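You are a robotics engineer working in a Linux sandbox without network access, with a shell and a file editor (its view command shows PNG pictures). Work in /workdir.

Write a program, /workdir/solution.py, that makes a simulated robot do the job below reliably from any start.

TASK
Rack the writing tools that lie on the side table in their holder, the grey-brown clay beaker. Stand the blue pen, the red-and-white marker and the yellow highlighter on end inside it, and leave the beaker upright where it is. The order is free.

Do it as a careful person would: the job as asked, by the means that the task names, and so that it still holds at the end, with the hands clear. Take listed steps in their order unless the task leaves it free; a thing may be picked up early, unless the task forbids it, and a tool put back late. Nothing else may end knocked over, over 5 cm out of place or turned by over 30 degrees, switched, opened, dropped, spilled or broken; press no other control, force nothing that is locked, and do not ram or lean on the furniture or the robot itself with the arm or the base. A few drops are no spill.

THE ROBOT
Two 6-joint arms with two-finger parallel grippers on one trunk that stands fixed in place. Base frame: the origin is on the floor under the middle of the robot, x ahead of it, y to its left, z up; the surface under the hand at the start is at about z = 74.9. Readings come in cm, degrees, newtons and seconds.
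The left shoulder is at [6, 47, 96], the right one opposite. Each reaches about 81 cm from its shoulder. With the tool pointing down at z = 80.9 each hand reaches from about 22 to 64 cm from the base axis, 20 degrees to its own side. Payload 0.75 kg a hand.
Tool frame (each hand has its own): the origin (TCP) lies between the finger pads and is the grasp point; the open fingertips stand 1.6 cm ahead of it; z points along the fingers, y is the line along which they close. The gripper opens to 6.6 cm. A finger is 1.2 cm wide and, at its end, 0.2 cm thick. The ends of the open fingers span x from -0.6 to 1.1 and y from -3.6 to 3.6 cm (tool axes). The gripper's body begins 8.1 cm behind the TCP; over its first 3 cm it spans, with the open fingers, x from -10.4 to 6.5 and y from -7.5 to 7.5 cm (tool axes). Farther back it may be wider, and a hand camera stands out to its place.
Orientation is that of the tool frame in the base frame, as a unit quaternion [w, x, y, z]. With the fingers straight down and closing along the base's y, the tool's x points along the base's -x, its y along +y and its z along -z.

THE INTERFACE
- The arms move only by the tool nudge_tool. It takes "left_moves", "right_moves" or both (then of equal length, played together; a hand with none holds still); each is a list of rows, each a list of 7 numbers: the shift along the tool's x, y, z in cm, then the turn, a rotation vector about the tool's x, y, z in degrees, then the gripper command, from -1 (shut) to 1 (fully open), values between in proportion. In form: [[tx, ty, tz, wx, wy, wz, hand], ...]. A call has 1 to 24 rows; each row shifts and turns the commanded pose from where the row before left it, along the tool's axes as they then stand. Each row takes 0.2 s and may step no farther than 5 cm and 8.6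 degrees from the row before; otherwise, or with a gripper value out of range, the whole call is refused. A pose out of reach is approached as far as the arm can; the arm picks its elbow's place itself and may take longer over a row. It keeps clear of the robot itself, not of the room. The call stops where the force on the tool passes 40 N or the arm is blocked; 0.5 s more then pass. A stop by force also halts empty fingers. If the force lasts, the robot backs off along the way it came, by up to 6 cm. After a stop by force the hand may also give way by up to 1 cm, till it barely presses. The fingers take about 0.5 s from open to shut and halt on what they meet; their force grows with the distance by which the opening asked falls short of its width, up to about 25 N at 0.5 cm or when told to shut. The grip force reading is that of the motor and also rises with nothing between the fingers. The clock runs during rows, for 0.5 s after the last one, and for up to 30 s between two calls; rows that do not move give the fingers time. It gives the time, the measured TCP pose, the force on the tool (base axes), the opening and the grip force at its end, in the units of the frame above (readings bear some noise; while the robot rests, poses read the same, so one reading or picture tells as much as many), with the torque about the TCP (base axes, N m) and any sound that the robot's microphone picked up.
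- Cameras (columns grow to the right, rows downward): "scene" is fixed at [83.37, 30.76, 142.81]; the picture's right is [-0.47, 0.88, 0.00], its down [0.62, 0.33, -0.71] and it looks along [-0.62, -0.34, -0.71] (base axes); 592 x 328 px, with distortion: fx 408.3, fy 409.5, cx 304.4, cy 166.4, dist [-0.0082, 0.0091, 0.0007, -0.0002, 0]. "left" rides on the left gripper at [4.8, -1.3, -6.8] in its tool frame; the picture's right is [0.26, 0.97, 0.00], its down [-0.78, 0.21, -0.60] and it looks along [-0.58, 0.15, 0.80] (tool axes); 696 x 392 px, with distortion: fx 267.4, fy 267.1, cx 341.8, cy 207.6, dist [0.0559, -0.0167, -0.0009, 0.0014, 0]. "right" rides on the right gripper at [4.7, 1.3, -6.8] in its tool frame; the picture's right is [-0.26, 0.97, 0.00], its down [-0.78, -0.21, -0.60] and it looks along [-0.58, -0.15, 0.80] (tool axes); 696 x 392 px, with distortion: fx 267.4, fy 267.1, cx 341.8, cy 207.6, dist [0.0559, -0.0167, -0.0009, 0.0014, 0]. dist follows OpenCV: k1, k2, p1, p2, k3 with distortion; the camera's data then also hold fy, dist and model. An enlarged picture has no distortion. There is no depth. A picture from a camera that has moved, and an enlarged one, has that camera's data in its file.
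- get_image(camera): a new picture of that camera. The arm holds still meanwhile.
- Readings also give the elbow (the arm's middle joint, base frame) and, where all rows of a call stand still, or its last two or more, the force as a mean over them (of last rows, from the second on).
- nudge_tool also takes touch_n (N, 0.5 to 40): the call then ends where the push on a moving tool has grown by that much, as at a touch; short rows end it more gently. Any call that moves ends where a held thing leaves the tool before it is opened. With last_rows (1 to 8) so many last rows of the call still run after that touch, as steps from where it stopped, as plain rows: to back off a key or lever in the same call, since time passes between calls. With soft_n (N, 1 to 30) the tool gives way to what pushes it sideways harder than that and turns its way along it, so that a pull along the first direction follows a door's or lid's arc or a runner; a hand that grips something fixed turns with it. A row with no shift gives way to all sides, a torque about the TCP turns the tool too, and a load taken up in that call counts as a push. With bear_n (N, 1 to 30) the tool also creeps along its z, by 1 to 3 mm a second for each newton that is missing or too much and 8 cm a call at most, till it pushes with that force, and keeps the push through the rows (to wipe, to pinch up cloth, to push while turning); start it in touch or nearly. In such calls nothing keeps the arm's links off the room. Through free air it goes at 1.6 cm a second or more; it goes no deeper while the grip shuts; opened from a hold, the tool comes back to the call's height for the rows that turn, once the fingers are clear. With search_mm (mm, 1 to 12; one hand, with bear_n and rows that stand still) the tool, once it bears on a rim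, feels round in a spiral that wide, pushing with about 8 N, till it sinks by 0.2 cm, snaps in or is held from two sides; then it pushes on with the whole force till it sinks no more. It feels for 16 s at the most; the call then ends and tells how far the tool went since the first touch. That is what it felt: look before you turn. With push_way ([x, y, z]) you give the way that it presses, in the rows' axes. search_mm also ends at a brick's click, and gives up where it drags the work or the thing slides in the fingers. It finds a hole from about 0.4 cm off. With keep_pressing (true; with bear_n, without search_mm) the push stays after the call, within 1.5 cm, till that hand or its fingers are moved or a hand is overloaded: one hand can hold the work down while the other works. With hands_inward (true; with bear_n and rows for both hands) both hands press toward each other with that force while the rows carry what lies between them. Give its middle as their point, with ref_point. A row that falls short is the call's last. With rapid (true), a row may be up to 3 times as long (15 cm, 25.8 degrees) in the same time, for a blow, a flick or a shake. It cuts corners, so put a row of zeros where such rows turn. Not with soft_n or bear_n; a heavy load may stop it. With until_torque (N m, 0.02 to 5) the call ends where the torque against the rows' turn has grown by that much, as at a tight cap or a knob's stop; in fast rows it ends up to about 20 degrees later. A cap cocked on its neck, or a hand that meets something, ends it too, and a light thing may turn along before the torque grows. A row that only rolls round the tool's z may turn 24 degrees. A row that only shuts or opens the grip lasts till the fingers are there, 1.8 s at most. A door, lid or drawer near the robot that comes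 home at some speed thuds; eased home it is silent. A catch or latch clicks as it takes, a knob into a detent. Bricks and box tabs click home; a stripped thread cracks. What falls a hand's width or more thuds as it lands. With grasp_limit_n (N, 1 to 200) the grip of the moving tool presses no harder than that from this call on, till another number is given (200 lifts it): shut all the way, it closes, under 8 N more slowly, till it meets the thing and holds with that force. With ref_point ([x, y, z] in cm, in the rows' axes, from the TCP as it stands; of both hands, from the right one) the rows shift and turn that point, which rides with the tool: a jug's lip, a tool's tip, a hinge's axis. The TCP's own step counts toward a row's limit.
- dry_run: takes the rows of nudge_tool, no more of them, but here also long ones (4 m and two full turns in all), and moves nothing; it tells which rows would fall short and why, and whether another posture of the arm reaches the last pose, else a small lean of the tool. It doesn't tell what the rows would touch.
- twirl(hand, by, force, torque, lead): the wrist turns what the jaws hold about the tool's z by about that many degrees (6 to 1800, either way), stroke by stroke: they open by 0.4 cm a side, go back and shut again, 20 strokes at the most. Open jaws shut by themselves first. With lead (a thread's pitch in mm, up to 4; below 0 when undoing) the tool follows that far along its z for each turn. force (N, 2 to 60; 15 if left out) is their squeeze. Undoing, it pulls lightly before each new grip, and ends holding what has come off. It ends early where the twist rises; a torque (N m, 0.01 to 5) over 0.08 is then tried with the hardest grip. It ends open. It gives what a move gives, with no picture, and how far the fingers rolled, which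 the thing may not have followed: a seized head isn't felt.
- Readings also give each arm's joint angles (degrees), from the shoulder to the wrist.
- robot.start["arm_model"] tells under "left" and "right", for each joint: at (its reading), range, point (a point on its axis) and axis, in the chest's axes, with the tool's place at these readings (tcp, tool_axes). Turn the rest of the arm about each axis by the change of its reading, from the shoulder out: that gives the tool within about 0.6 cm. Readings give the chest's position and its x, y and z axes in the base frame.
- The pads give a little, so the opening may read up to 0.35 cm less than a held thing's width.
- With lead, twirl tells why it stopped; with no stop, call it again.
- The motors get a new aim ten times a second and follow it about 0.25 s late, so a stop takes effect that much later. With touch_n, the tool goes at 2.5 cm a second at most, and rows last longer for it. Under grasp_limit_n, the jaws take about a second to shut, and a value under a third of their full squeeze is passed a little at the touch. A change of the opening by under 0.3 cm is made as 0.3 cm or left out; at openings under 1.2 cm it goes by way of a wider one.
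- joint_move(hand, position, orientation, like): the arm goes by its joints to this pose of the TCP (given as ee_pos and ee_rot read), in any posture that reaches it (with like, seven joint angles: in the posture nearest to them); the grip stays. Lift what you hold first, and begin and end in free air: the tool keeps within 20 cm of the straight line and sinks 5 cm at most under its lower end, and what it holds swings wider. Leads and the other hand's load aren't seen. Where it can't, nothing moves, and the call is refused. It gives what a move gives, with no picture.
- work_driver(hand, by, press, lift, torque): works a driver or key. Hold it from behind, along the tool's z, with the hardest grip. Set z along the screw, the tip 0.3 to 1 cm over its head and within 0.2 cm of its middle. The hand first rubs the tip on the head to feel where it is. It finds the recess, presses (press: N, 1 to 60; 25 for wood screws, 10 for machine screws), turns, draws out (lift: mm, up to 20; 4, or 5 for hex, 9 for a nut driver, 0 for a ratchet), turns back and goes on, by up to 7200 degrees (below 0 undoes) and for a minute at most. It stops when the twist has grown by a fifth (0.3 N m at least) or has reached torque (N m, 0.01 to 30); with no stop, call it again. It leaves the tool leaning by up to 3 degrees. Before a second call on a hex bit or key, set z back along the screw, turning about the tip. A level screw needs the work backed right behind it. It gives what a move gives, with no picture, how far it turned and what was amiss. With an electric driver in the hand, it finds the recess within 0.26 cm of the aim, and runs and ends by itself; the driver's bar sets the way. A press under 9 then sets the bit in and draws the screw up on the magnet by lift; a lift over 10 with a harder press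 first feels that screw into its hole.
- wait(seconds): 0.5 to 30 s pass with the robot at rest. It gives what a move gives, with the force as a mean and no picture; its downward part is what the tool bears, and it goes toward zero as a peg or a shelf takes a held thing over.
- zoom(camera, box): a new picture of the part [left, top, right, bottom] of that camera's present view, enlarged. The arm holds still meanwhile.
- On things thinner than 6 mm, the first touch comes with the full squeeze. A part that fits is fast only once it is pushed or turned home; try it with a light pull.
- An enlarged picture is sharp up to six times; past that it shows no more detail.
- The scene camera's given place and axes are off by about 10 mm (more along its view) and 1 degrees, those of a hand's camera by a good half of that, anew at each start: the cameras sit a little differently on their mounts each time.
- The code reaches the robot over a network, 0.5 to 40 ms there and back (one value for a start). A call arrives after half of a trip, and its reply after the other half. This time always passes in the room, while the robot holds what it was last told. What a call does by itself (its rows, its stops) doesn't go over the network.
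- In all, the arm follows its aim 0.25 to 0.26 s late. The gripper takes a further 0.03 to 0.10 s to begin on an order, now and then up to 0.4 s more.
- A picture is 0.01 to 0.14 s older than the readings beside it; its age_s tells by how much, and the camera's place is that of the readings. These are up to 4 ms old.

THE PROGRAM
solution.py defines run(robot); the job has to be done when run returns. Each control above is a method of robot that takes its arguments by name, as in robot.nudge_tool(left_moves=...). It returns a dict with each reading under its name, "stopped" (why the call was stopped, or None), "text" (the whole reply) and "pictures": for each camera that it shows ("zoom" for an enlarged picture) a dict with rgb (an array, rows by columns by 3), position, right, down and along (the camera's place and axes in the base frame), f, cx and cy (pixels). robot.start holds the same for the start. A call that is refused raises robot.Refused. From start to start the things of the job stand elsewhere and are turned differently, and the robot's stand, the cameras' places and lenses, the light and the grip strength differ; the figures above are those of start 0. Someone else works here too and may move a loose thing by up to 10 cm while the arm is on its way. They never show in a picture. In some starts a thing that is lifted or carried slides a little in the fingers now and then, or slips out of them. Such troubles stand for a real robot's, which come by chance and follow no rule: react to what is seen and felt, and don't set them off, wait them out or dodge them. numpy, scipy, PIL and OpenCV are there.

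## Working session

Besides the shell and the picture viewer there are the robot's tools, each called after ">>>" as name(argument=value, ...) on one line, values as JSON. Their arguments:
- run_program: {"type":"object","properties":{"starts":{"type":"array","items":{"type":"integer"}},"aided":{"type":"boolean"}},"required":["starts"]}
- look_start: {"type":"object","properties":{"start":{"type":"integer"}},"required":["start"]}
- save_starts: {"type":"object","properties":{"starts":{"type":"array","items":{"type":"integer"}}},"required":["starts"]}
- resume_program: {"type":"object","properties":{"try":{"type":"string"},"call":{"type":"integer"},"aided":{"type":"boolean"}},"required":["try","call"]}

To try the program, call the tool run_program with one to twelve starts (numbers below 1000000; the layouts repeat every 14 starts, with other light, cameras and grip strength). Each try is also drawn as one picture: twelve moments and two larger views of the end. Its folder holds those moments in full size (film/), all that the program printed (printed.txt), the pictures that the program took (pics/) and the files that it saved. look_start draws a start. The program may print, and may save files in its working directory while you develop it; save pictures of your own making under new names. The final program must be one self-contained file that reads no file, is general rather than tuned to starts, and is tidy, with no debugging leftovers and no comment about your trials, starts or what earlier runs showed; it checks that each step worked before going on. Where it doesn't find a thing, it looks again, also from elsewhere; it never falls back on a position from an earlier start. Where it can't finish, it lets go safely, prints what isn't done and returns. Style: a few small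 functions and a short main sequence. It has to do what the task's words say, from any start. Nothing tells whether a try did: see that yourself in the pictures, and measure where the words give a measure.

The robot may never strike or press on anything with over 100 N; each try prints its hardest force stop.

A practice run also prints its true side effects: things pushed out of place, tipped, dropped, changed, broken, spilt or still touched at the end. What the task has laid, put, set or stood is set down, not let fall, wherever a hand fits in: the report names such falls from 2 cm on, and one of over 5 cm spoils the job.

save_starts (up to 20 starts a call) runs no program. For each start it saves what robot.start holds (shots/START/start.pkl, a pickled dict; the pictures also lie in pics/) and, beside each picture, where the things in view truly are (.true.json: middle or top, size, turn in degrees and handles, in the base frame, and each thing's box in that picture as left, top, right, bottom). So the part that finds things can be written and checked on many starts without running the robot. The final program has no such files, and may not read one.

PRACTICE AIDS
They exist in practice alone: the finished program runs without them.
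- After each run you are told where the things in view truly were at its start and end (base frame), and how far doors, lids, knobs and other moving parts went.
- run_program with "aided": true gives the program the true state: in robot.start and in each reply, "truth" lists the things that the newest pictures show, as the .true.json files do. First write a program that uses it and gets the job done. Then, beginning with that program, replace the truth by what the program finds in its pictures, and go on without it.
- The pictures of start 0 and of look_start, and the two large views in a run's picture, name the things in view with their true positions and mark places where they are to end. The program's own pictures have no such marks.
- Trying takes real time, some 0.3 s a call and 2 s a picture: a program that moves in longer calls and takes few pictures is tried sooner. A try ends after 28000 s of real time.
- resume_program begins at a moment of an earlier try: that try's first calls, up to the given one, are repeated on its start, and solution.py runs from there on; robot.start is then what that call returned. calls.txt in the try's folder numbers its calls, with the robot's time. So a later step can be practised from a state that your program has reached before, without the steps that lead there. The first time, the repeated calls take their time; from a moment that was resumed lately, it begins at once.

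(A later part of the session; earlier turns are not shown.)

```bash
cd /workdir && cat src/c_arm.py src/z_dev.py build.sh show.py
```

```text
# ---------------------------------------------------------------- arms

UPPER_ARM, FOREARM, HAND, ELBOW_BEND = 30.59, 30.0, 19.97, 11.3
JOINT_LOW, JOINT_HIGH = np.array([[-100, -90, 24, -165, 14, -165], [100, 66, 165, 165, 110, 165]])
CAMERA = np.array([4.8, 0, -6.8])
# The hand's shape as balls (x, y, z, radius) in the tool frame; a finger's y counts from its pad.
FINGER_BALLS = np.array([(0, 0.1, 0.9, 0.7), (0, 0.3, -0.6, 1.2), (0, 0.6, -2.6, 1.9),
                         (1.5, 1.5, -5, 1.6), (-1.5, 1.5, -5, 1.6), (0, 1.5, -7, 2.2)])
PALM_BALLS = np.array([(x, y, -9.8, 1.9) for x in (-1.3, 1.3) for y in (-6, -3, 0, 3, 6)]
                      + [(-8, 0, -10.8, 3), (-4, 0, -12.5, 2), (5.2, 0, -7.4, 1.9),
                         (0, 0, -13.5, 3), (0, 0, -17, 3), (0, 0, -20, 3.3)])


@dataclass
class Grip:
    """A pen in a hand: its pose in the tool frame, gripped end first, and the order (1 or -1) of those ends."""
    pen: Thing
    pose: np.ndarray
    order: int

    def hand_pose(self, target, closing):
        """TCP and tool axes that put the pen at the target pose, the fingers closing along about that direction."""
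        axes = frame(axis_of(target), closing) @ frame(axis_of(self.pose), Y).T
        return target[1] - axes @ self.pose[1], axes


class Arm:
    """Kinematics, readings and commanded pose (aim) of one arm."""

    def __init__(self, robot, side):
        self.robot, self.side, self.sign = robot, side, 1 if side == "right" else -1
        self.shoulder = np.add(robot.start["chest position"], robot.start["arm_model"][side]["point"][1])
        self.read(robot.start)
        self.aim, self.aim_axes, self.opening = self.tcp, self.axes, 6.6
        self.grip = None

    def read(self, reply):
        self.tcp = np.array(reply[f"{self.side}_ee_pos"])
        self.axes = Rotation.from_quat(np.roll(reply[f"{self.side}_ee_rot"], -1)).as_matrix()
        self.joints = np.delete(reply[f"{self.side}_joint angles"], 2)
        self.width, self.push = reply[f"{self.side}_width"], reply[f"{self.side}_contact_force"][2]
        self.eye = self.tcp + self.axes @ CAMERA

    def forward(self, q):
        """TCP, tool axes and elbow at the joint angles q."""
        waist = turn(Z, self.sign * q[0])
        elbow = self.shoulder + waist @ turn(Y, q[1] + ELBOW_BEND) @ Z * UPPER_ARM
        forearm = waist @ turn(Y, q[1] + q[2])
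        axes = forearm @ turn(Z, self.sign * q[3]) @ turn(Y, q[4]) @ turn(Z, self.sign * q[5])
        return elbow + forearm[:, 2] * FOREARM + axes[:, 2] * HAND, axes, elbow

    def inverse(self, tcp, axes, spare=0):
        """Joint angles for the pose that keep so many degrees from their limits, or None."""
        wrist = tcp - HAND * axes[:, 2] - self.shoulder
        reach = norm(wrist)
        if not 10 < reach < UPPER_ARM + FOREARM:
            return None
        bearing, slope = np.degrees(np.arctan2(wrist[1], wrist[0])), angle(wrist, Z)
        at_shoulder, at_wrist = (np.degrees(np.arccos((reach ** 2 + a ** 2 - b ** 2) / (2 * reach * a)))
                                 for a, b in ((UPPER_ARM, FOREARM), (FOREARM, UPPER_ARM)))
        rest = (turn(Z, bearing) @ turn(Y, slope + at_wrist)).T @ axes
        roll, spin = np.degrees(np.arctan2([rest[1, 2], rest[2, 1]], [rest[0, 2], -rest[2, 0]]))
        q = np.array([self.sign * bearing, slope - at_shoulder - ELBOW_BEND, at_shoulder + at_wrist + ELBOW_BEND,
                      self.sign * roll, angle(rest[:, 2], Z), self.sign * spin])
        return q if np.all((q > JOINT_LOW + spare) & (q < JOINT_HIGH - spare)) else None

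    def balls(self, q, opening):
        """Middles and radii of balls that fill the fingers (first), the hand and the arm."""
        tcp, axes, elbow = self.forward(q)
        finger = FINGER_BALLS + [0, opening / 2, 0, 0]
        hand = np.vstack([finger, finger * [1, -1, 1, 1], PALM_BALLS])
        links = np.vstack(np.linspace([self.shoulder, tcp - HAND * axes[:, 2]], elbow, 8))
        return np.vstack([tcp + hand[:, :3] @ axes.T, links]), np.r_[hand[:, 3], np.full(len(links), 3.2)]

    def held_pose(self):
        return self.tcp + self.grip.pose @ self.axes.T

    def follow(self, poses):
        """Moves the aim through the poses; raises Retry if the arm is stopped or loses what it holds."""
        rows = []
        for tcp, axes in poses:
            shift, twist = tcp - self.aim, Rotation.from_matrix(self.aim_axes.T @ axes).as_rotvec(degrees=True)
            count = int(max(norm(shift) / 3, norm(twist) / 8)) + 1
            for _ in range(count):
                rows.append(np.r_[shift @ self.aim_axes / count, twist / count, self.opening / 3.3 - 1].tolist())
                self.aim, self.aim_axes = self.aim + shift / count, self.aim_axes @ turn(twist, 1 / count)
        for first in range(0, len(rows), 24):
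            reply = self.robot.nudge_tool(**{f"{self.side}_moves": rows[first:first + 24]})
            self.read(reply)
            trouble = reply["stopped"] or ("now the measured" in reply["text"] and "the arm fell short")
            if trouble:
                self.aim, self.aim_axes = self.tcp, self.axes
            if self.grip and self.width < 0.8 * self.grip.pen.radius:
                trouble, self.grip = f"the {self.grip.pen.name} slipped out", None
            if trouble:
                raise Retry(trouble)
        say("   move", self.side, self.tcp, "err", self.tcp - self.aim, "F", self.push, "w", self.width, "q", self.joints.round().astype(int).tolist())  # dev

    def move(self, tcp, axes=None):
        axes = self.aim_axes if axes is None else axes
        if self.inverse(tcp, axes, -4) is None:
            raise Retry("a pose is out of reach")
        self.follow([(tcp, axes)])

    def steer(self, tcp, axes):
        """Moves down to the pose, making up for the way that the soft joints trail the aim."""
        self.move(tcp + 0.7 * (self.aim - self.tcp) * FLAT - 0.6 * Z, axes)

    def set_opening(self, opening, rows=2):
        self.opening = opening
        self.follow([(self.aim, self.aim_axes)] * rows)

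    def rise(self, height):
        """Goes up, drawing in toward the shoulder only as far as the reach demands."""
        inward = unit((self.shoulder - self.aim) * FLAT)
        for share, back in itertools.product((1, 0.7, 0.4), (0, 1, 2, 4)):
            tcp = self.aim + share * height * Z + back * inward
            if self.inverse(tcp, self.aim_axes, -4) is not None:
                return self.move(tcp)




import builtins, pickle, time
_LOG, _OUT, _TRUTH, _T = [], [], {}, [0]
_NM = {'pen': 'pen', 'marker': 'marker pen', 'highlighter': 'highlighter', 'beaker': 'clay beaker', 'bottle': 'glass water bottle'}
def _f(a):
    if isinstance(a, (float, np.floating)): return f'{a:.2f}'
    if isinstance(a, np.ndarray): return str((np.round(a, 1) + 0).tolist()).replace(' ', '')
    if isinstance(a, list): return '[' + ','.join(_f(x) for x in a) + ']'
    return str(a)
def say(*a): _OUT.append(f'{_T[0]:5.0f} ' + ' '.join(_f(x) for x in a))
def print(*a): say('!!', *a); builtins.print(*a)
def note(tag, views, thing, pose, **kw):
    t = _TRUTH.get(_NM[thing.name]) if thing else None
    extra = []
    if t and pose is not None:
        extra = ['TRUE-err', pose.mean(0) - t['centre']]
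        if 'rel' in kw: extra += ['REL-err', kw['rel'].mean(0) - (np.array(t['centre']) - _TRUTH['clay beaker']['centre'] + [0, 0, 4.7]), 'foot', t['foot_top_z'][0]]
    say(f'  #{len(_LOG)}', tag, thing and thing.name, [v.camera for v in views], *[x for k, v in kw.items() for x in (k, v)], *extra)
    _LOG.append(dict(tag=tag, thing=thing and thing.name, pose=pose, kw=kw, truth=dict(_TRUTH),
                     views=[dict(camera=v.camera, origin=v.origin, axes=v.axes, pic=v.picture) for v in views]))
class _Spy:
    def __init__(s, r): s.r = r; s.start = r.start; s.Refused = r.Refused
    def __getattr__(s, n):
        def call(**kw):
            r = getattr(s.r, n)(**kw)
            for t in r.get('truth', []):
                o = _TRUTH.get(t['name'])
                if o and t['name'] in ('clay beaker', 'glass water bottle') and (norm(np.subtract(t['centre'], o['centre'])) > .25 or abs(t['tilt'] - o['tilt']) > 2): say('!! TRUE moved', t['name'], t['centre'], t['tilt'])
                _TRUTH[t['name']] = t
            _T[0] = r.get('time_s', _T[0])
            if n == 'nudge_tool':
                for l in r['text'].split('\n'):
                    if not l.startswith(('time_s', 'left_', 'right_', 'chest', 'left joints', 'right joints')): say('!! TEXT', l)
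            return r
        return call
_run = run
def run(robot):
    t0 = time.process_time()
    try: _run(_Spy(robot))
    finally:
        say('cpu', time.process_time() - t0)
        open('out.txt', 'w').write('\n'.join(_OUT) + '\n')
        for e in _LOG:
            for v in e['views']:
                if v['pic']['rgb'].ndim == 3: v['pic']['rgb'] = cv2.imencode('.jpg', v['pic']['rgb'][..., ::-1], [1, 96, cv2.IMWRITE_JPEG_SAMPLING_FACTOR, cv2.IMWRITE_JPEG_SAMPLING_FACTOR_444])[1]
        pickle.dump(_LOG, open('log.pkl', 'wb'))
#!/bin/bash
cd /workdir
if [ "$1" = final ]; then cat src/[a-e]_*.py | grep -v '# dev$' > solution.py; else cat src/[a-e]_*.py src/z_dev.py > solution.py; fi
python3 -m py_compile solution.py && wc -l solution.py
"""show.py cols width run:idx,idx ... | run:regex   -> pics/a.png with the fits drawn"""
import glob
exec(''.join(open(f).read() for f in sorted(glob.glob('/workdir/src/[a-e]_*.py'))))
def note(*a,**k):pass
def say(*a):pass
from lm import *
TH={t.name:t for t in (*PENS,BEAKER,BOTTLE)}
def mkview(v):
    pic=dict(v['pic']);pic['rgb']=np.ascontiguousarray(cv2.imdecode(pic['rgb'],1)[...,::-1])
    class R:
        start={'pictures':{v['camera']:pic}}
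        def zoom(s,**k):return {'pictures':{'zoom':pic}}
    w=View(R(),v['camera']);w.origin,w.axes=v['origin'],v['axes'];return w
def load(run): return pickle.load(open(f'/workdir/runs/{run}/log.pkl','rb'))
if __name__=='__main__':
    ims=[];W=int(sys.argv[2])
    for arg in sys.argv[3:]:
        run,sel=arg.split(':');L=load(run)
        idx=[int(i) for i in sel.split(',')] if sel[0].isdigit() else [i for i,e in enumerate(L) if re.search(sel,f"{e['tag']} {e['thing']}")]
        for i in idx:
            e=L[i]
            for v in e['views']:
                w=mkview(v);im=w.picture['rgb'].copy()
                if e['thing']:draw(im,w,TH[e['thing']],e['pose'])
                else:
                    for p in w.project(e['pose']):cv2.circle(im,(int(p[0]),int(p[1])),1,(0,255,0))
                if not os.environ.get('FULL'):h=im.shape[0];x=(im.shape[1]-h)//2;im=im[:,x:x+h]
                ims.append((f"{run.split('start')[1]} #{i} {e['tag']} {v['camera']}",im))
    mont(ims,int(sys.argv[1]),'/workdir/pics/a.png',1,.6,(W,W if not os.environ.get('FULL') else W*9//16))
```

```bash
cd /workdir && cat src/d_job.py
```

```text
# ---------------------------------------------------------------- the room

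class Room:
    """The two arms and what is known of the things on the table."""

    def __init__(self, robot):
        self.robot = robot
        self.arms = [Arm(robot, side) for side in ("left", "right")]
        self.scene_eye = np.array(robot.start["pictures"]["scene"]["position"])
        self.poses, self.racked, self.handled = {}, set(), set()
        self.on_table = []  # points where something was seen to rest
        self.snags = []  # points in the beaker where a pen's tip was held up

    def other(self, arm):
        return self.arms[arm is self.arms[0]]

    def distance(self, points, skip=None):
        """From each point to the nearest thing or to the robot's own deck."""
        gaps = [np.maximum(points[..., 0] - 17, points[..., 2] - 83.5)]
        for thing, pose in self.poses.items():
            if thing is BEAKER:
                gaps.append(to_column(points, pose[0], thing.radius, thing.length))
            elif thing is BOTTLE:
                gaps.append(np.minimum(to_column(points, pose[0], 3.4, 19), to_column(points, pose[0], 1.7, 27)) - 1)
            elif thing is not skip:
                gaps.append(to_segment(points, pose) - thing.radius)
        return np.min(gaps, 0)

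    def clearance(self, arm, q, opening, skip=None):
        """Least gap between the arm and anything else; the fingers may touch the table."""
        middles, radii = arm.balls(q, opening)
        others, other_radii = self.other(arm).balls(self.other(arm).joints, 6.6)
        gaps = np.minimum(self.distance(middles, skip), (norm(middles[:, None] - others) - other_radii).min(1) - 2)
        return min((gaps - radii).min(), (middles[:, 2] - radii - TABLE_Z)[2 * len(FINGER_BALLS):].min())


def sight(arm, q, eye, target):
    """How far the arm stays from the line of sight."""
    middles, radii = arm.balls(q, 1.5)
    return (to_segment(middles, np.array([eye, target])) - radii).min()


def travel(room, arm, goal):
    """Takes the arm, and what it holds, to the joint angles by a free way."""
    def clearance(q):
        tcp, axes, _ = arm.forward(q)
        load = tcp + (np.linspace(*arm.grip.pose, 8) if arm.grip else 1.6 * Z[None]) @ axes.T
        return min(room.clearance(arm, q, arm.opening), room.distance(load).min() - 1, load[:, 2].min() - TABLE_Z)

    start = arm.inverse(arm.aim, arm.aim_axes, -14)
    start = arm.joints if start is None else start
    at_ends = np.array([clearance(start), clearance(goal)]) - 0.5
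    for spread in np.linspace(0, 50, 500):
        via = np.clip((start + goal) / 2 + spread * RNG.normal(size=6) * [0.5, 0.6, 0.6, 1, 0.6, 1], JOINT_LOW, JOINT_HIGH)
        path = np.vstack([np.linspace(a, b, int(np.abs(a - b).max() / 4) + 2)[1:] for a, b in ((start, via), (via, goal))])
        from_ends = np.abs(path[:, None] - [start, goal]).max(2)
        needed = np.minimum((at_ends + from_ends / 15).min(1), 5 - spread / 20)
        if all(clearance(q) > need for q, need in zip(path, needed)):
            say("  travel", arm.side, "spread", spread, "steps", len(path), at_ends)  # dev
            arm.follow([arm.forward(q)[:2] for q in path])
            if np.abs(arm.joints - goal).max() > 25:
                raise Retry(f"the {arm.side} arm did not arrive")
            return
    raise Retry(f"no free way for the {arm.side} arm")


def watch(room, arm, target, afresh=False):
    """Parks the hand high up with its camera on the target; afresh, from another side than now."""
    options = []
    for distance, bearing, height in itertools.product(range(27, 56, 4), range(85, 170, 12), (112, 118)):
        tcp = target * FLAT + distance * heading(-arm.sign * bearing) + height * Z
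        axes = frame(target - tcp, Z) @ frame(Z - 0.2 * X, -X).T
        q = arm.inverse(tcp, axes, 6)
        if q is None or -arm.sign * tcp[1] < 14 or room.clearance(arm, q, 6.6) < 5:
            continue
        ray = tcp + axes @ CAMERA - target
        score = (min(angle(ray, room.scene_eye - target), 35) - angle(ray, Z) - abs(bearing - 125) / 8
                 + 3 * min(sight(arm, q, room.scene_eye, target), 9))
        if BOTTLE in room.poses:
            score += 4 * min(to_segment(np.linspace(target - 9 * Z, tcp, 30), room.poses[BOTTLE]).min(), 8)
        if afresh:
            score += 2 * min(angle(ray, arm.eye - target), 25) + 5 * RNG.random()
            score += 4 * min(sight(room.other(arm), room.other(arm).joints, target + ray, target), 4)
        options.append((score, q))
    arm.opening = 6.6
    travel(room, arm, best_of(options, f"no place for the {arm.side} hand to look from"))


def best_of(options, complaint):
    if not options:
        raise Retry(complaint)
    return max(options, key=lambda option: option[0])[1]


def look_at_beaker(room, watchers):
    """Whole and close views from two or more places, all shifted so that they agree on where the beaker is."""
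    seen = [view_beaker(room.robot, camera) for camera in ["scene"] + [arm.side for arm in watchers]]
    for attempt in range(4):
        seen = [one for one in seen if one]
        agreed = max(([b for b in seen if norm(a[2] - b[2]) < 7] for a in seen), key=len, default=[])
        if len(agreed) >= 2:
            break
        if attempt == 3:
            raise Retry("the beaker is not seen standing on the table")
        arm = watchers[attempt % len(watchers)]
        watch(room, arm, seen[0][2] + 9 * Z if seen else somewhere_on_table(), afresh=True)
        seen.append(view_beaker(room.robot, arm.side))
    wholes, closes, feet = zip(*agreed)
    foot = np.mean(feet, 0) * FLAT + TABLE_Z * Z
    if BEAKER not in room.poses or norm(foot - room.poses[BEAKER][0]) > 2.5:
        room.poses[BEAKER] = np.array([foot, foot + BEAKER.length * Z])
    for whole, close, foot in agreed:
        whole.origin = close.origin = close.origin + room.poses[BEAKER][0] - foot
    say("  beaker", room.poses[BEAKER][0], [v.camera for v in wholes], np.array(feet) - room.poses[BEAKER][0])  # dev
    return wholes, closes


def somewhere_on_table():
    return np.r_[WORK_AREA.mean(0) + RNG.uniform(-12, 8, 2), TABLE_Z]


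def survey(room, afresh=False):
    """Parks both hands and finds everything anew. Returns the scene camera's view, to notice later changes."""
    target = room.poses[BEAKER][1] if BEAKER in room.poses else np.r_[WORK_AREA.mean(0), TABLE_Z]
    for arm in sorted(room.arms, key=lambda arm: arm.tcp[2]):
        watch(room, arm, (target + somewhere_on_table()) / 2 if afresh else target, afresh)
    wholes, closes = look_at_beaker(room, room.arms)
    room.racked = set()
    for thing in (BOTTLE, *PENS):
        last = room.poses.pop(thing, None)
        pose = find_in_beaker(thing, closes, room.poses[BEAKER], last) if thing in room.handled else None
        if pose is not None:
            room.racked.add(thing)
        else:
            pose = locate(thing, wholes)
            if pose is not None:
                room.on_table.extend(pose[:, :2])
        if pose is not None or (thing is BOTTLE and last is not None):
            room.poses[thing] = last if pose is None else pose


def locate(thing, views):
    """The thing's pose on the table from the first view that shows it well, else from the best; or None."""
    best, best_score = None, 0.25
    for view in views:
        pose, score = find_closely(thing, view)
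        note("locate", [view], thing, pose, score=score)  # dev
        if score > best_score:
            best, best_score = pose, score
        if score > 0.55:
            break
    return best


# ---------------------------------------------------------------- planning

def grip_at(pen, order, lean):
    """The grip got on a lying pen when the hand leans back over the gripped end, fingertips on the table."""
    along, _, down = turn(Y, -lean).T
    corner = np.array([-0.6 * np.sign(lean), 0, 1.6])
    head = Z * (corner @ down - pen.radius) / down[2] - along * pen.holds[::order][0]
    return Grip(pen, np.array([head, head + along * pen.length]), order)


def pick_opening(pen):
    return 2 * pen.radius + 2.2


def table_pose(grip, lying, roll):
    """Hand pose with the pen lying on the table, the hand rolled about it out of the upright."""
    along = axis_of(lying)
    return grip.hand_pose(lying, turn(along, roll) @ np.cross(along, Z))


def table_options(room, arm, grip, lying):
    """Ways (score, (roll, joints of a pose above)) for the arm to come down on the lying pen with this grip."""
    for roll in (0, 8, -8, 16, -16, 24, -24):
        tcp, axes = table_pose(grip, lying, roll)
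        low, at, *above = (arm.inverse(tcp + height * Z, axes, 2) for height in (-1.5, 0, 13, 10, 7))
        above = [q for q in above if q is not None]
        if low is None or at is None or not above or np.abs(above[0] - low).max() > 70:
            continue
        gap = min(room.clearance(arm, q, pick_opening(grip.pen), grip.pen) for q in (at, above[0]))
        if gap > 0.3:
            yield 4 * np.log(min(gap, 3)) - (roll / 11) ** 2 + ease(low) + ease(above[0]) + len(above) / 2, (roll, above[0])


def ease(q):
    """0 where the joints have room to spare, less near their limits."""
    return -(ramp(np.minimum(q - JOINT_LOW, JOINT_HIGH - q), np.array([10, 8, 25, 25, 15, 25]), 0) ** 2).sum()


def slots(room, pen):
    """The best places (score, standing pose, entry point of the tip) for the pen, leaning on the rim all around."""
    middle = room.poses[BEAKER][0] * FLAT
    rings = np.linspace(0.5, FLOOR_RADIUS - pen.radius - 0.25, 4)
    feet = np.vstack([radius * heading(np.arange(0, 360, 15)) for radius in rings])
    found = []
    for side in heading(np.arange(0, 360, 30)):
        rim = side * (MOUTH_RADIUS - pen.radius - 0.2)
        foot, entry = np.tile(feet, (3, 1)), np.vstack([feet + share * (rim - feet) for share in (0, 0.3, 0.6)])
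        tip, gate = middle + foot + FLOOR_Z * Z, middle + entry + RIM_Z * Z
        body = unit(middle + rim + RIM_Z * Z - tip) * pen.length
        deep = np.vstack([np.linspace(tip, gate, 12), np.linspace(tip, tip + body, 16)])
        high = np.vstack([np.linspace(gate - Z, gate + 5 * Z, 7), np.linspace(gate, gate + body / 2, 7)])
        deep_gap, high_gap = np.full(len(tip), 0.7), np.minimum(MOUTH_RADIUS - pen.radius - norm(entry), 1.3)
        for other in room.racked:
            deep_gap = np.minimum(deep_gap, to_segment(deep, room.poses[other]).min(0) - other.radius - pen.radius)
            high_gap = np.minimum(high_gap, to_segment(high, room.poses[other]).min(0) - other.radius - pen.radius)
        score = 6 * (deep_gap + high_gap) - norm(foot - 0.5 * side) * (2 - len(room.racked)) - angle(body, Z) / 15
        for snag in room.snags:
            score -= 5 * ramp(norm(deep - snag).min(0), 2, 0)
        best = np.argmax(score)
        if high_gap[best] > 0.3:
            found.append((score[best], np.array([tip[best] + body[best], tip[best]]), gate[best]))
    return found


def hover_height(room):
    """Height for a carried pen's tip that clears the beaker and the pens in it."""
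    return max([RIM_Z] + [room.poses[pen][:, 2].max() for pen in room.racked])


def rack_options(room, arm, grip, places):
    """Ways (score, (standing pose, entry point, joints of a pose above)) to stand the gripped pen in the beaker."""
    rim = room.poses[BEAKER][1]
    inward = unit((arm.shoulder - rim) * FLAT)
    for (merit, standing, gate), closing in itertools.product(places, heading(np.arange(0, 360, 10))):
        tcp, axes = grip.hand_pose(standing, closing)
        down = arm.inverse(tcp, axes, 1)
        entering = None if down is None else arm.inverse(tcp + gate - standing[1] + 2 * Z, axes, 1)
        if entering is None or np.abs(entering - down).max() > 50:
            continue
        over = tcp + gate - standing[1] + (hover_height(room) + 4.5 - RIM_Z) * Z
        above = next((q for back in (0, 2, 4) if (q := arm.inverse(over + back * inward, axes)) is not None), None)
        if above is None:
            continue
        gaps = [room.clearance(arm, q, 2 * grip.pen.radius + 1, grip.pen) for q in (down, entering, above)]
        if gaps[0] < -0.4 or min(gaps[1:]) < 1.5:
            continue
        middles, radii = arm.balls(down, 0)
        palm_gap = (room.distance(middles, grip.pen) - radii)[2 * len(FINGER_BALLS):].min()
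        view = sum(min(sight(arm, entering, eye, rim), sight(arm, entering, eye, gate + 6 * Z) + 1, 3.5)
                   for eye in (room.scene_eye, room.other(arm).eye))
        score = merit + 2.5 * min(gaps[0], 0.8) + min(palm_gap, *gaps[1:], 4) + view + ease(down) + ease(entering)
        if palm_gap > 1.2:
            yield score - abs(down[3]) / 100, (standing, gate, above)


def plan_pick(room, pen, pose, to_rack=True):
    """The best (arm, grip, roll, joints above) to take the lying pen, such that this arm can also rack it."""
    places = sorted(slots(room, pen), key=lambda place: -place[0])
    options = []
    for arm, order, lean in itertools.product(room.arms, (1, -1), (27, 18, 9, 1)):
        grip = grip_at(pen, order, lean)
        score, way = max(table_options(room, arm, grip, pose[::order]), key=lambda option: option[0], default=(0, None))
        if way and to_rack:
            score += max((option[0] for option in rack_options(room, arm, grip, places)), default=-np.inf)
        if way and score > -np.inf:
            options.append((score + lean / 20 + 0.3 * RNG.random(), (arm, grip, *way)))
    return best_of(options, f"the {pen.name} cannot be reached")


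# ---------------------------------------------------------------- steps

def lower(arm, tcp, axes, step):
    """Goes down to the pose step by step. Returns False as soon as something holds the hand up."""
    start = arm.tcp
    for point in np.linspace(start, tcp, int(abs(start[2] - tcp[2]) / step) + 2)[1:]:
        arm.steer(point, axes)
        lag = arm.tcp[2] - arm.aim[2]
        if lag > 1.6 or (lag > 0.9 and arm.push > 12):
            return False
    return True


def pick(room, arm, grip, roll, above):
    """Takes the pen off the table, guided by the hand's own camera."""
    pen = grip.pen
    arm.opening = 0
    travel(room, arm, above)
    arm.set_opening(0)
    shut = View(room.robot, arm.side)
    arm.set_opening(pick_opening(pen))
    view = View(room.robot, arm.side)
    offset = camera_offset(shut, view, arm.tcp, arm.axes)
    lying = room.poses[pen][::grip.order]
    for height, leeway in ((4.5, 5), (2.3, 2.5), (None, 1.5)):
        view.origin = view.origin + offset
        seen, score = find_on_table(pen, view, lying.mean(0), 12)
        note("hover", [view], pen, seen, score=score, shift=None if seen is None else seen[::grip.order] - lying)  # dev
        if score < 0.1 or norm(seen[::grip.order][0] - lying[0]) > leeway or angle(grip.order * axis_of(seen), axis_of(lying)) > 15:
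            raise Retry(f"the {pen.name} is not where it was")
        lying = seen[::grip.order]
        tcp, axes = table_pose(grip, lying, roll)
        if height:
            arm.steer(tcp + (height + 1) * Z, axes)
            arm.steer(tcp + height * Z, axes)
            view = View(room.robot, arm.side)
    lower(arm, tcp - 2 * Z, axes, 0.6)
    sink = abs(axes[2, 1]) * (pick_opening(pen) / 2 - pen.radius)
    say("  touch", arm.tcp - tcp, "sink", sink)  # dev
    arm.move(arm.aim * FLAT + (arm.tcp[2] - 0.3) * Z)
    arm.opening = 2 * pen.radius + 0.4
    arm.move(arm.aim - 1.5 * sink * Z)
    arm.set_opening(0)
    if not 1.2 * pen.radius < arm.width < 2.6 * pen.radius:
        arm.set_opening(pick_opening(pen))
        raise Retry(f"the fingers missed the {pen.name}")
    arm.grip = grip
    room.handled.add(pen)
    del room.poses[pen]
    arm.rise(8)


def measure_grip(room, arm, doubt):
    """Corrects the grip so that the readings put the pen where the cameras see it against the beaker."""
    beaker, grip = room.poses[BEAKER], arm.grip
    _, views = look_at_beaker(room, [room.other(arm)])
    if room.poses[BEAKER] is not beaker:
        for pen in room.racked:
            room.poses[pen] = room.poses[pen] + room.poses[BEAKER] - beaker
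        raise Retry("the beaker is not where it was")
    expected = arm.held_pose()
    seen = find_in_air(grip.pen, views, expected[::grip.order], doubt)[::grip.order]
    grip.pose = (seen - arm.tcp) @ arm.axes
    return norm(seen[1] - expected[1])


def tip_pose(arm, tip, direction):
    """Hand pose near the present one that puts the held pen's tip there, pointing that way."""
    axes = swing(arm.aim_axes @ axis_of(arm.grip.pose), direction) @ arm.aim_axes
    return tip - axes @ arm.aim_axes.T @ arm.axes @ arm.grip.pose[1], axes


def rack(room, arm):
    """Stands the held pen in the beaker and lets go."""
    pen = arm.grip.pen
    standing, gate, above = best_of(list(rack_options(room, arm, arm.grip, slots(room, pen))),
                                    f"no way into the beaker for the {pen.name}")
    direction = axis_of(standing)
    say(" rack", pen.name, standing - room.poses[BEAKER][0], "gate", gate - room.poses[BEAKER][0], "above", above)  # dev
    travel(room, arm, above)
    measure_grip(room, arm, 2.0)
    for height in (hover_height(room) + 2.2, hover_height(room) + 1):
        arm.steer(*tip_pose(arm, gate * FLAT + height * Z, direction))
    for _ in range(5):
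        measure_grip(room, arm, 0.8)
        say("  off gate", arm.held_pose()[1] - gate, angle(axis_of(arm.held_pose()), direction))  # dev
        if norm((arm.held_pose()[1] - gate) * FLAT) < 0.45:
            break
        arm.steer(*tip_pose(arm, gate * FLAT + height * Z, direction))
    else:
        raise Retry(f"the {pen.name} does not come to rest over the beaker")
    if not lower(arm, *tip_pose(arm, gate - 0.5 * Z, direction), 1.5) or measure_grip(room, arm, 0.6) > 1.2:
        room.snags.append(arm.held_pose()[1])
        raise Retry(f"the {pen.name} met something at the beaker's mouth")
    lower(arm, *tip_pose(arm, standing[1], direction), 1.0)
    say("  bottom", arm.held_pose() - standing)  # dev
    note("release", [], pen, arm.held_pose(), rel=arm.held_pose() - room.poses[BEAKER][0])  # dev
    if arm.held_pose()[1, 2] > FLOOR_Z + 1.5:
        room.snags.append(arm.held_pose()[1])
        raise Retry(f"the {pen.name} does not reach the beaker's floor")
    let_go(room, arm, 1.2)
    arm.move(arm.aim - 4 * arm.aim_axes[:, 2] + 1.5 * Z)
    arm.rise(6)


def let_go(room, arm, play):
    grip, pose = arm.grip, arm.held_pose()
    arm.move(arm.aim * FLAT + (arm.tcp[2] - 0.2) * Z)
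    arm.grip, room.poses[grip.pen] = None, pose[::grip.order]
    arm.set_opening(2 * grip.pen.radius + play, 3)


def free_spots(room, pen):
    """Lying poses between the places where things have been seen on the table, the roomiest first."""
    hull = cv2.convexHull(np.float32(room.on_table + [room.poses[BEAKER][0, :2]]))
    middles = np.column_stack([RNG.uniform(hull.min((0, 1)), hull.max((0, 1)), (600, 2)), np.full(600, TABLE_Z + pen.radius)])
    poses = pose_from(middles, heading(RNG.uniform(0, 360, 600)), pen.length)
    inset = np.array([min(cv2.pointPolygonTest(hull, tuple(end[:2]), True) for end in pose) for pose in poses])
    gaps = room.distance(np.linspace(poses[:, 0], poses[:, 1], 10), pen).min(0)
    return [poses[i] for i in np.argsort(-np.minimum(gaps, 9) - np.minimum(inset, 3)) if inset[i] > 0 and gaps[i] > 3.5]


def lay_down(room, arm):
    """Lays the held pen on the table, if possible where one of the arms can rack it from."""
    grip, options = arm.grip, []
    for lying in free_spots(room, grip.pen):
        ways = list(table_options(room, arm, grip, lying))
        if ways:
            options.append((can_rack(room, grip.pen, lying[::grip.order]), (lying, *best_of(ways, ""))))
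            if options[-1][0] or len(options) == 12:
                break
    lying, roll, above = best_of(options, f"no place to lay the {grip.pen.name} down")
    say(" lay down", lying, roll)  # dev
    travel(room, arm, above)
    tcp, axes = table_pose(grip, lying, roll)
    arm.steer(tcp + 3.5 * Z, axes)
    lower(arm, tcp - 3 * Z, axes, 0.6)
    let_go(room, arm, 1.5)
    arm.rise(8)


def can_rack(room, pen, pose):
    try:
        return bool(plan_pick(room, pen, pose))
    except Retry:
        return False


def put_away(room, pen):
    """Racks the pen, or hands it on by way of the table if no arm reaches both it and the beaker."""
    direct = can_rack(room, pen, room.poses[pen])
    arm, *way = plan_pick(room, pen, room.poses[pen], direct)
    say("== pick", pen.name, arm.side, "order", way[0].order, "lean", 90 - angle(axis_of(way[0].pose), Z), "roll", way[1], direct)  # dev
    room.snags = []
    pick(room, arm, *way)
    for _ in range(4 if direct else 0):
        try:
            return rack(room, arm)
        except Retry as trouble:
            if not arm.grip:
                raise
            print(f"Trying again: {trouble}.")
            arm.rise(max(hover_height(room) + 5 - arm.held_pose()[1, 2], 1))
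            watch(room, room.other(arm), room.poses[BEAKER][1])
    lay_down(room, arm)


def run(robot):
    room = Room(robot)
    attempts = dict.fromkeys(PENS, 0)
    afresh = False
    for _ in range(16):
        try:
            survey(room, afresh)
            if len(room.racked) == len(PENS):
                print("All three stand in the beaker.")
                return
            lying = [pen for pen in PENS if pen in room.poses and pen not in room.racked]
            afresh = not lying
            if lying:
                pen = min(lying, key=lambda pen: attempts[pen] // 2)
                attempts[pen] += 1
                put_away(room, pen)
        except Retry as trouble:
            print(f"Trying again: {trouble}.")
            for arm in room.arms:
                if arm.tcp[2] < RIM_Z + 8:
                    arm.rise(10)
    print("Not done:", ", ".join(pen.name for pen in PENS if pen not in room.racked))
```

```bash
cd /workdir && head -c 14000 runs/005_start0/out.txt
```

```text
    0   travel right spread 0.00 steps 20 [8.2,8.8]
    5    move right [37.0,-23.2,117.5] err [0.4,0.0,-0.5] F 9.80 w 6.60 q [33,-3,73,9,92,-24]
    5   travel left spread 0.00 steps 20 [8.8,8.8]
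    9    move left [36.8,23.0,116.9] err [0.2,-0.1,-1.1] F -5.70 w 6.60 q [33,-2,74,9,91,-24]
    9   #0 beaker0 beaker [scene] score 1.00 TRUE-err [-1.9,0.0,0.1]
    9   #1 beaker1 beaker [scene] score 0.98 TRUE-err [-1.2,0.4,1.3]
    9   #2 beaker0 beaker [left] score 0.99 TRUE-err [-0.4,-0.6,0.1]
    9   #3 beaker1 beaker [left] score 0.91 TRUE-err [-1.0,0.1,1.2]
    9   #4 beaker0 beaker [right] score 0.95 TRUE-err [0.5,0.8,0.1]
    9   #5 beaker1 beaker [right] score 0.81 TRUE-err [0.7,0.9,0.1]
    9   beaker [53.5,8.7,74.9] [scene,left,right] [[0.2,-0.6,1.1],[-1.1,-0.2,0.7],[0.9,0.8,0.1]]
    9   #6 locate bottle [scene] score 0.76 TRUE-err [-1.9,-1.3,0.1]
    9   #7 locate highlighter [scene] score 0.66 TRUE-err [-0.4,0.6,0.0]
    9   #8 locate marker [scene] score 0.82 TRUE-err [-0.7,0.6,0.0]
    9   #9 locate pen [scene] score 0.61 TRUE-err [-0.4,0.7,0.0]
    9 == pick highlighter left order 1 lean 27.00 roll -8 True
    9   travel left spread 0.00 steps 16 [8.8,8.5]
   20    move left [35.6,15.9,90.5] err [0.1,-0.2,0.9] F 6.90 w 0.00 q [56,10,113,-33,43,-87]
   21    move left [35.6,15.9,90.4] err [0.1,-0.2,0.8] F 7.30 w 0.00 q [56,10,113,-33,43,-87]
   23    move left [35.5,15.9,90.3] err [0.0,-0.3,0.8] F -2.50 w 3.80 q [56,10,113,-33,43,-88]
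   23   #10 fingers None [left] score 0.42 off [-0.1,-0.3,0.0]
   23   #11 hover highlighter [left] score 0.95 shift [[-0.1,-0.5,0.0],[-0.2,0.2,0.0]] TRUE-err [-0.6,0.5,0.0]
   24    move left [35.7,15.7,82.2] err [0.3,-0.2,0.7] F 4.80 w 3.80 q [57,22,116,-45,34,-70]
   25    move left [35.5,15.6,81.2] err [0.3,-0.4,0.7] F 6.00 w 3.80 q [57,23,116,-47,33,-67]
   25   #12 hover highlighter [left] score 0.72 shift [[0.4,0.2,0.0],[0.3,0.4,0.0]] TRUE-err [-0.2,0.8,0.0]
   26    move left [35.6,15.8,80.0] err [0.1,-0.5,0.7] F 5.70 w 3.80 q [57,25,116,-49,32,-65]
   26    move left [35.9,15.9,79.2] err [0.2,-0.4,0.9] F 6.00 w 3.80 q [57,26,116,-50,31,-63]
   26   #13 hover highlighter [left] score 0.68 shift [[12.7,3.4,0.0],[-10.9,-2.8,0.0]] TRUE-err [0.7,1.1,0.0]
   26 !! Trying again: the highlighter is not where it was.
   28    move left [35.5,16.5,87.1] err [-0.2,0.1,-1.2] F -9.30 w 3.80 q [57,15,114,-36,42,-82]
   28   travel left spread 0.00 steps 14 [7.2,8.8]
   33    move left [40.0,32.0,117.1] err [0.4,0.2,-0.9] F -7.00 w 6.60 q [14,-8,82,20,88,-43]
   33   travel right spread 0.00 steps 4 [8.8,8.8]
   34    move right [39.3,-14.8,118.0] err [-0.3,-0.3,0.0] F -9.70 w 6.60 q [40,7,62,8,85,-17]
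   34   #14 beaker0 beaker [scene] score 1.00 TRUE-err [-1.8,0.0,0.1]
   34   #15 beaker1 beaker [scene] score 0.98 TRUE-err [-1.4,0.3,0.9]
   34   #16 beaker0 beaker [left] score 0.99 TRUE-err [0.2,-1.7,0.1]
   34   #17 beaker1 beaker [left] score 0.95 TRUE-err [-0.5,-0.5,1.5]
   34   #18 beaker0 beaker [right] score 0.98 TRUE-err [0.8,0.9,0.1]
   34   #19 beaker1 beaker [right] score 0.86 TRUE-err [0.4,0.7,0.7]
   34   beaker [53.5,8.7,74.9] [scene,left,right] [[0.3,-1.3,0.9],[0.0,0.0,0.6],[0.3,-0.3,-0.1]]
   34   #20 locate bottle [scene] score 0.77 TRUE-err [-2.1,-1.5,0.1]
   34   #21 locate highlighter [scene] score 0.66 TRUE-err [-0.4,0.6,0.0]
   34   #22 locate marker [scene] score 0.83 TRUE-err [-0.7,0.6,0.0]
   34   #23 locate pen [scene] score 0.64 TRUE-err [-0.5,0.5,0.0]
   34 == pick highlighter left order 1 lean 27.00 roll -8 True
   34   travel left spread 0.00 steps 14 [8.8,8.5]
   45    move left [35.7,16.0,90.3] err [0.2,-0.2,0.7] F 6.90 w 0.00 q [56,10,113,-33,43,-88]
   46    move left [35.7,15.9,90.2] err [0.2,-0.2,0.7] F 7.20 w 0.00 q [56,10,113,-34,42,-88]
   48    move left [35.6,15.9,90.2] err [0.0,-0.2,0.6] F -1.30 w 3.80 q [56,10,113,-33,42,-88]
   48   #24 fingers None [left] score 0.42 off [0.0,-0.1,0.0]
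   48   #25 hover highlighter [left] score 0.95 shift [[12.3,2.9,0.0],[-11.5,-2.5,0.0]] TRUE-err [0.0,0.8,0.0]
   48 !! Trying again: the highlighter is not where it was.
   50    move left [35.5,16.2,98.3] err [0.0,0.1,-1.3] F -9.20 w 3.80 q [56,4,104,-26,58,-100]
   50   travel left spread 0.00 steps 16 [8.8,8.8]
   54    move left [39.9,31.9,117.0] err [0.3,0.0,-1.0] F -8.70 w 6.60 q [14,-8,82,20,88,-43]
   54   travel right spread 0.00 steps 2 [8.8,8.8]
   55    move right [39.3,-14.6,118.1] err [-0.3,-0.2,0.1] F -7.30 w 6.60 q [41,7,62,8,85,-17]
   55   #26 beaker0 beaker [scene] score 1.00 TRUE-err [-1.9,0.0,0.1]
   55   #27 beaker1 beaker [scene] score 0.98 TRUE-err [-1.3,0.4,1.1]
   55   #28 beaker0 beaker [left] score 0.99 TRUE-err [0.2,-1.6,0.1]
   55   #29 beaker1 beaker [left] score 0.96 TRUE-err [-0.5,-0.5,1.4]
   55   #30 beaker0 beaker [right] score 0.97 TRUE-err [0.8,0.9,0.1]
   55   #31 beaker1 beaker [right] score 0.86 TRUE-err [0.4,0.5,0.9]
   55   beaker [53.5,8.7,74.9] [scene,left,right] [[0.1,-0.9,1.0],[0.6,-0.2,1.0],[-0.2,-0.6,-0.2]]
   55   #32 locate bottle [scene] score 0.77 TRUE-err [-1.9,-1.4,0.1]
   55   #33 locate highlighter [scene] score 0.66 TRUE-err [-0.5,0.6,0.0]
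   55   #34 locate marker [scene] score 0.83 TRUE-err [-0.7,0.6,0.0]
   55   #35 locate pen [scene] score 0.62 TRUE-err [-0.4,0.6,0.0]
   55 == pick marker right order -1 lean 27.00 roll 0 True
   55   travel right spread 0.00 steps 32 [8.8,8.8]
   68    move right [37.8,-0.3,90.4] err [0.1,0.0,0.8] F 3.50 w 0.00 q [47,38,68,27,65,104]
   69    move right [37.8,-0.3,90.3] err [0.1,0.0,0.7] F 1.70 w 0.00 q [47,38,68,27,65,104]
   71    move right [37.8,-0.4,90.3] err [0.1,0.0,0.7] F -0.50 w 4.00 q [47,38,68,27,65,104]
   71   #36 fingers None [right] score 0.42 off [0.0,0.0,0.0]
   71   #37 hover marker [right] score 0.78 shift [[1.5,-0.2,0.0],[1.2,-0.4,0.0]] TRUE-err [0.6,0.4,0.0]
   72    move right [39.0,-0.3,82.2] err [-0.1,0.3,0.7] F 4.40 w 4.00 q [46,46,69,30,58,97]
   73    move right [39.1,-0.4,81.4] err [-0.1,0.3,0.9] F 5.20 w 4.00 q [46,47,69,30,57,96]
   73   #38 hover marker [right] score 0.60 shift [[-0.2,0.0,0.0],[-0.4,-0.1,0.0]] TRUE-err [0.3,0.3,0.0]
   74    move right [39.0,-0.6,80.0] err [0.1,0.2,0.7] F 5.00 w 4.00 q [46,48,69,31,56,94]
   75    move right [39.0,-0.6,79.0] err [0.2,0.2,0.7] F 4.50 w 4.00 q [46,49,69,31,55,94]
   75   #39 hover marker [right] score 0.57 shift [[-0.1,0.0,0.0],[-0.1,0.0,0.0]] TRUE-err [0.2,0.2,0.0]
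   76    move right [39.0,-0.6,78.5] err [0.2,0.2,0.7] F 5.30 w 4.00 q [46,50,69,31,55,93]
   76    move right [38.9,-0.7,77.8] err [0.1,0.1,0.6] F 5.10 w 4.00 q [46,50,69,32,55,93]
   77    move right [38.9,-0.7,77.3] err [0.0,0.0,0.6] F 3.90 w 4.00 q [46,51,69,32,54,92]
   78    move right [38.8,-0.7,76.7] err [-0.1,-0.1,0.5] F 5.30 w 4.00 q [46,52,69,32,54,92]
   79    move right [38.9,-0.6,76.3] err [0.0,0.0,0.7] F 6.90 w 3.98 q [46,52,69,32,54,92]
   79    move right [39.0,-0.5,76.3] err [0.2,0.1,1.2] F 9.90 w 3.95 q [46,52,69,32,53,92]
   80    move right [39.2,-0.4,76.2] err [0.5,0.3,1.7] F 15.50 w 3.82 q [46,53,69,33,53,91]
   80   touch [0.4,0.3,-0.4] sink 0.00
   81    move right [39.1,-0.4,76.2] err [0.4,0.3,0.3] F 1.60 w 3.98 q [46,52,69,33,53,91]
   82    move right [39.1,-0.5,76.2] err [0.5,0.3,0.3] F 0.20 w 2.26 q [46,52,69,33,53,91]
   83    move right [39.1,-0.5,76.2] err [0.5,0.3,0.3] F 1.80 w 1.92 q [46,52,69,33,53,91]
   85 !! TEXT stopped in row 3 (right hand): the held thing left the tool; the commanded pose is now the measured one
   85 !! Trying again: the marker slipped out.
   86    move right [38.1,-1.3,90.6] err [-0.2,-0.2,-1.8] F -7.20 w 0.00 q [46,40,63,26,72,104]
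   86   travel right spread 0.00 steps 32 [8.5,8.8]
   93    move right [39.8,-14.2,117.4] err [0.2,0.2,-0.6] F 7.10 w 6.58 q [40,8,61,9,84,-17]
   93   travel left spread 0.00 steps 2 [8.8,8.8]
   94    move left [40.0,32.0,117.1] err [0.4,0.1,-0.9] F 4.50 w 6.60 q [13,-8,82,20,88,-43]
   94   #40 beaker0 beaker [scene] score 1.00 TRUE-err [-1.9,0.0,0.1]
   94   #41 beaker1 beaker [scene] score 0.98 TRUE-err [-1.3,0.4,1.1]
   94   #42 beaker0 beaker [left] score 0.99 TRUE-err [0.2,-1.6,0.1]
   94   #43 beaker1 beaker [left] score 0.96 TRUE-err [-0.6,-0.5,1.5]
   94   #44 beaker0 beaker [right] score 0.97 TRUE-err [0.7,0.9,0.1]
   94   #45 beaker1 beaker [right] score 0.85 TRUE-err [0.3,0.4,1.0]
   94   beaker [53.5,8.7,74.9] [scene,left,right] [[0.2,-0.9,1.0],[0.4,0.0,0.9],[-0.7,-0.7,-0.3]]
   94   #46 locate bottle [scene] score 0.77 TRUE-err [-1.9,-1.4,0.1]
   94   #47 locate highlighter [scene] score 0.67 TRUE-err [-0.4,0.6,0.0]
   94   #48 racked marker [scene,left,right] support [-0.12,-0.12,-0.00] rel [[2.4,3.1,13.2],[-1.8,-0.4,0.9]] TRUE-err [17.2,8.2,6.2] REL-err [17.9,7.7,6.2] foot 74.90
   94   #49 locate marker [scene] score 0.83 TRUE-err [-0.7,0.7,0.0]
   94   #50 locate pen [scene] score 0.62 TRUE-err [-0.4,0.6,0.0]
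   94 == pick marker right order -1 lean 27.00 roll 0 True
   94   travel right spread 0.00 steps 30 [8.8,8.3]
  108    move right [38.0,-1.6,90.5] err [0.2,0.0,0.9] F 4.90 w 0.00 q [46,36,70,28,65,101]
  109    move right [38.0,-1.5,90.5] err [0.2,0.0,0.9] F 5.50 w 0.00 q [46,36,70,28,65,101]
  110    move right [38.0,-1.6,90.5] err [0.2,0.0,0.9] F -0.50 w 4.00 q [46,36,70,28,65,101]
  110   #51 fingers None [right] score 0.40 off [0.0,0.0,0.0]
  110   #52 hover marker [right] score 0.78 shift [[1.5,-0.3,0.0],[1.2,-0.4,0.0]] TRUE-err [0.7,0.3,0.0]
  112    move right [39.2,-1.8,82.4] err [0.1,0.1,1.0] F 3.50 w 4.00 q [45,45,71,30,58,93]
  112    move right [39.4,-1.6,81.5] err [0.1,0.3,1.0] F 5.30 w 4.00 q [45,46,71,31,57,92]
  112   #53 hover marker [right] score 0.60 shift [[-0.2,0.0,0.0],[-0.4,-0.1,0.0]] TRUE-err [0.4,0.3,0.0]
  113    move right [39.2,-1.9,80.4] err [0.3,0.2,1.1] F 5.20 w 4.00 q [45,47,72,31,56,91]
  114    move right [39.2,-1.9,79.4] err [0.4,0.2,1.1] F 5.30 w 4.00 q [45,48,72,32,55,90]
  114   #54 hover marker [right] score 0.58 shift [[-0.1,0.0,0.0],[-0.1,-0.1,0.0]] TRUE-err [0.3,0.2,0.0]
  115    move right [39.2,-1.9,79.2] err [0.3,0.1,0.9] F 4.60 w 4.00 q [45,48,72,32,55,90]
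  116    move right [39.1,-2.0,78.4] err [0.1,-0.1,0.6] F 5.00 w 4.00 q [45,49,72,32,55,90]
  116    move right [39.2,-2.0,77.8] err [0.1,-0.1,0.6] F 4.40 w 4.00 q [45,49,72,32,55,90]
  117    move right [39.2,-1.9,77.4] err [0.1,-0.1,0.7] F 5.80 w 4.00 q [45,50,71,32,54,90]
  118    move right [39.2,-1.9,77.0] err [0.2,0.0,0.8] F 4.80 w 4.00 q [45,50,71,32,54,89]
  118    move right [39.1,-1.8,76.5] err [0.2,0.1,0.9] F 5.50 w 4.00 q [45,51,71,33,53,88]
  119    move right [39.1,-1.8,76.3] err [0.2,0.2,1.2] F 8.80 w 3.95 q [45,51,71,33,53,88]
  120    move right [39.2,-1.7,76.2] err [0.4,0.3,1.7] F 12.00 w 3.90 q [45,51,71,33,53,88]
  120   touch [0.3,0.2,-0.4] sink 0.00
  121    move right [39.2,-1.8,76.2] err [0.3,0.3,0.3] F 1.00 w 3.98 q [45,51,71,33,53,88]
  121    move right [39.1,-1.8,76.3] err [0.3,0.3,0.4] F -0.60 w 2.18 q [45,51,71,33,53,88]
  122    move right [39.0,-1.9,76.3] err [0.2,0.2,0.4] F 1.30 w 1.90 q [45,51,71,33,53,88]
  124 !! TEXT stopped in row 3 (right hand): the held thing left the tool; the commanded pose is now the measured one
  124 !! Trying again: the marker slipped out.
  126    move right [38.4,-2.4,90.6] err [-0.1,-0.1,-1.5] F -8.00 w 0.00 q [45,39,64,27,73,101]
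  126   travel right spread 0.00 steps 30 [7.7,8.8]
  133    move right [39.5,-14.2,117.3] err [-0.1,0.2,-0.7] F 3.60 w 6.55 q [41,8,62,9,84,-17]
  133   travel left spread 0.00 steps 2 [8.8,8.8]
  134    move left [40.0,32.0,117.1] err [0.4,0.1,-0.9] F 4.00 w 6.60 q [13,-8,82,20,88,-43]
  134   #55 beaker0 beaker [scene] score 1.00 TRUE-err [-1.8,0.0,0.1]
  134   #56 beaker1 beaker [scene] score 0.98 TRUE-err [-1.4,0.3,0.9]
  134   #57 beaker0 beaker [left] score 0.99 TRUE-err [0.2,-1.6,0.1]
  134   #58 beaker1 beaker [left] score 0.96 TRUE-err [-0.5,-0.5,1.5]
  134   #59 beaker0 beaker [right] score 0.98 TRUE-err [0.8,0.9,0.1]
  134   #60 beaker1 beaker [right] score 0.85 TRUE-err [0.4,0.6,0.8]
  134   beaker [53.5,8.7,74.9] [scene,left,right] [[-0.2,-1.3,1.0],[0.4,-0.1,0.9],[-0.4,-0.7,-0.5]]
  134   #61 locate bottle [scene] score 0.77 TRUE-err [-2.0,-1.4,0.1]
  134   #62 locate highlighter [scene] score 0.66 TRUE-err [-0.5,0.6,0.0]
  134   #63 racked marker [scene,left,right] support [-0.11,-0.11,-0.02] rel [[1.7,3.5,13.3],[-1.7,-0.5,0.9]] TRUE-err [17.1,9.0,6.2] REL-err [17.8,8.5,6.2] foot 74.90
  134   #64 locate marker [scene] score 0.84 TRUE-err [-0.8,0.6,0.0]
  134   #65 locate pen [scene] score 0.64 TRUE-err [-0.5,0.4,0.0]
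  134 == pick pen right order -1 lean 27.00 roll 0 True
  134   travel right spread 0.00 steps 24 [8.8,8.6]
  145    move right [35.8,-8.5,90.5] err [0.1,0.1,0.9] F 5.90 w 0.00 q [61,20,98,-30,49,-107]
  146    move right [35.8,-8.5,90.4] err [0.1,0.1,0.8] F 5.80 w 0.00 q [61,20,98,-30,49,-107]
  147    move right [35.8,-8.5,90.4] err [0.1,0.1,0.8] F -1.80 w 3.20 q [61,20,98,-30,49,-107]
  147   #66 fingers None [right] score 0.41 off [0.0,0.0,0.0]
  147   #67 hover pen [right] score 0.83 shift [[0.9,-0.2,0.0],[0.9,0.2,0.0]] TRUE-err [0.4,0.4,0.0]
  149    move right [36.5,-8.5,82.5] err [0.0,0.3,1.0] F 4.60 w 3.20 q [60,29,101,-36,37,-101]
  149    move right [36.7,-8.6,81.4] err [0.1,0.4,0.9] F 5.50 w 3.20 q [60,30,101,-38,36,-100]
  149   #68 hover pen [right] score 0.78 shift [[-0.6,-0.2,0.0],[-0.6,0.0,0.0]] TRUE-err [-0.2,0.3,0.0]
  150    move right [36.4,-8.9,80.3] err [0.4,0.2,1.0] F 5.80 w 3.20 q [60,31,103,-40,34,-97]
  151    move right [36.2,-8.9,79.2] err [0.5,0.1,0.9] F 6.00 w 3.20 q [60,32,103,-42,33,-95]
  151   #69 hover pen [right] score 0.65 shift [[-0.1,0.0,0.0],[-0.1,0.0,0.0]] TRUE-err [-0.4,0.4,0.0]
  152    move right [36.2,-8.9,78.9] err [0.3,0.0,0.8] F 5.60 w 3.20 q [60,33,103,-42,32,-95]
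  153    move right [36.2,-8.9,78.3] err [0.2,0.0,0.8] F 5.80 w 3.20 q [60,33,103,-43,32,-94]
  153    move right [36.1,-9.0,77.6] err [0.2,-0.1,0.7] F 5.90 w 3.20 q [60,34,103,-44,32,-93]
  
```

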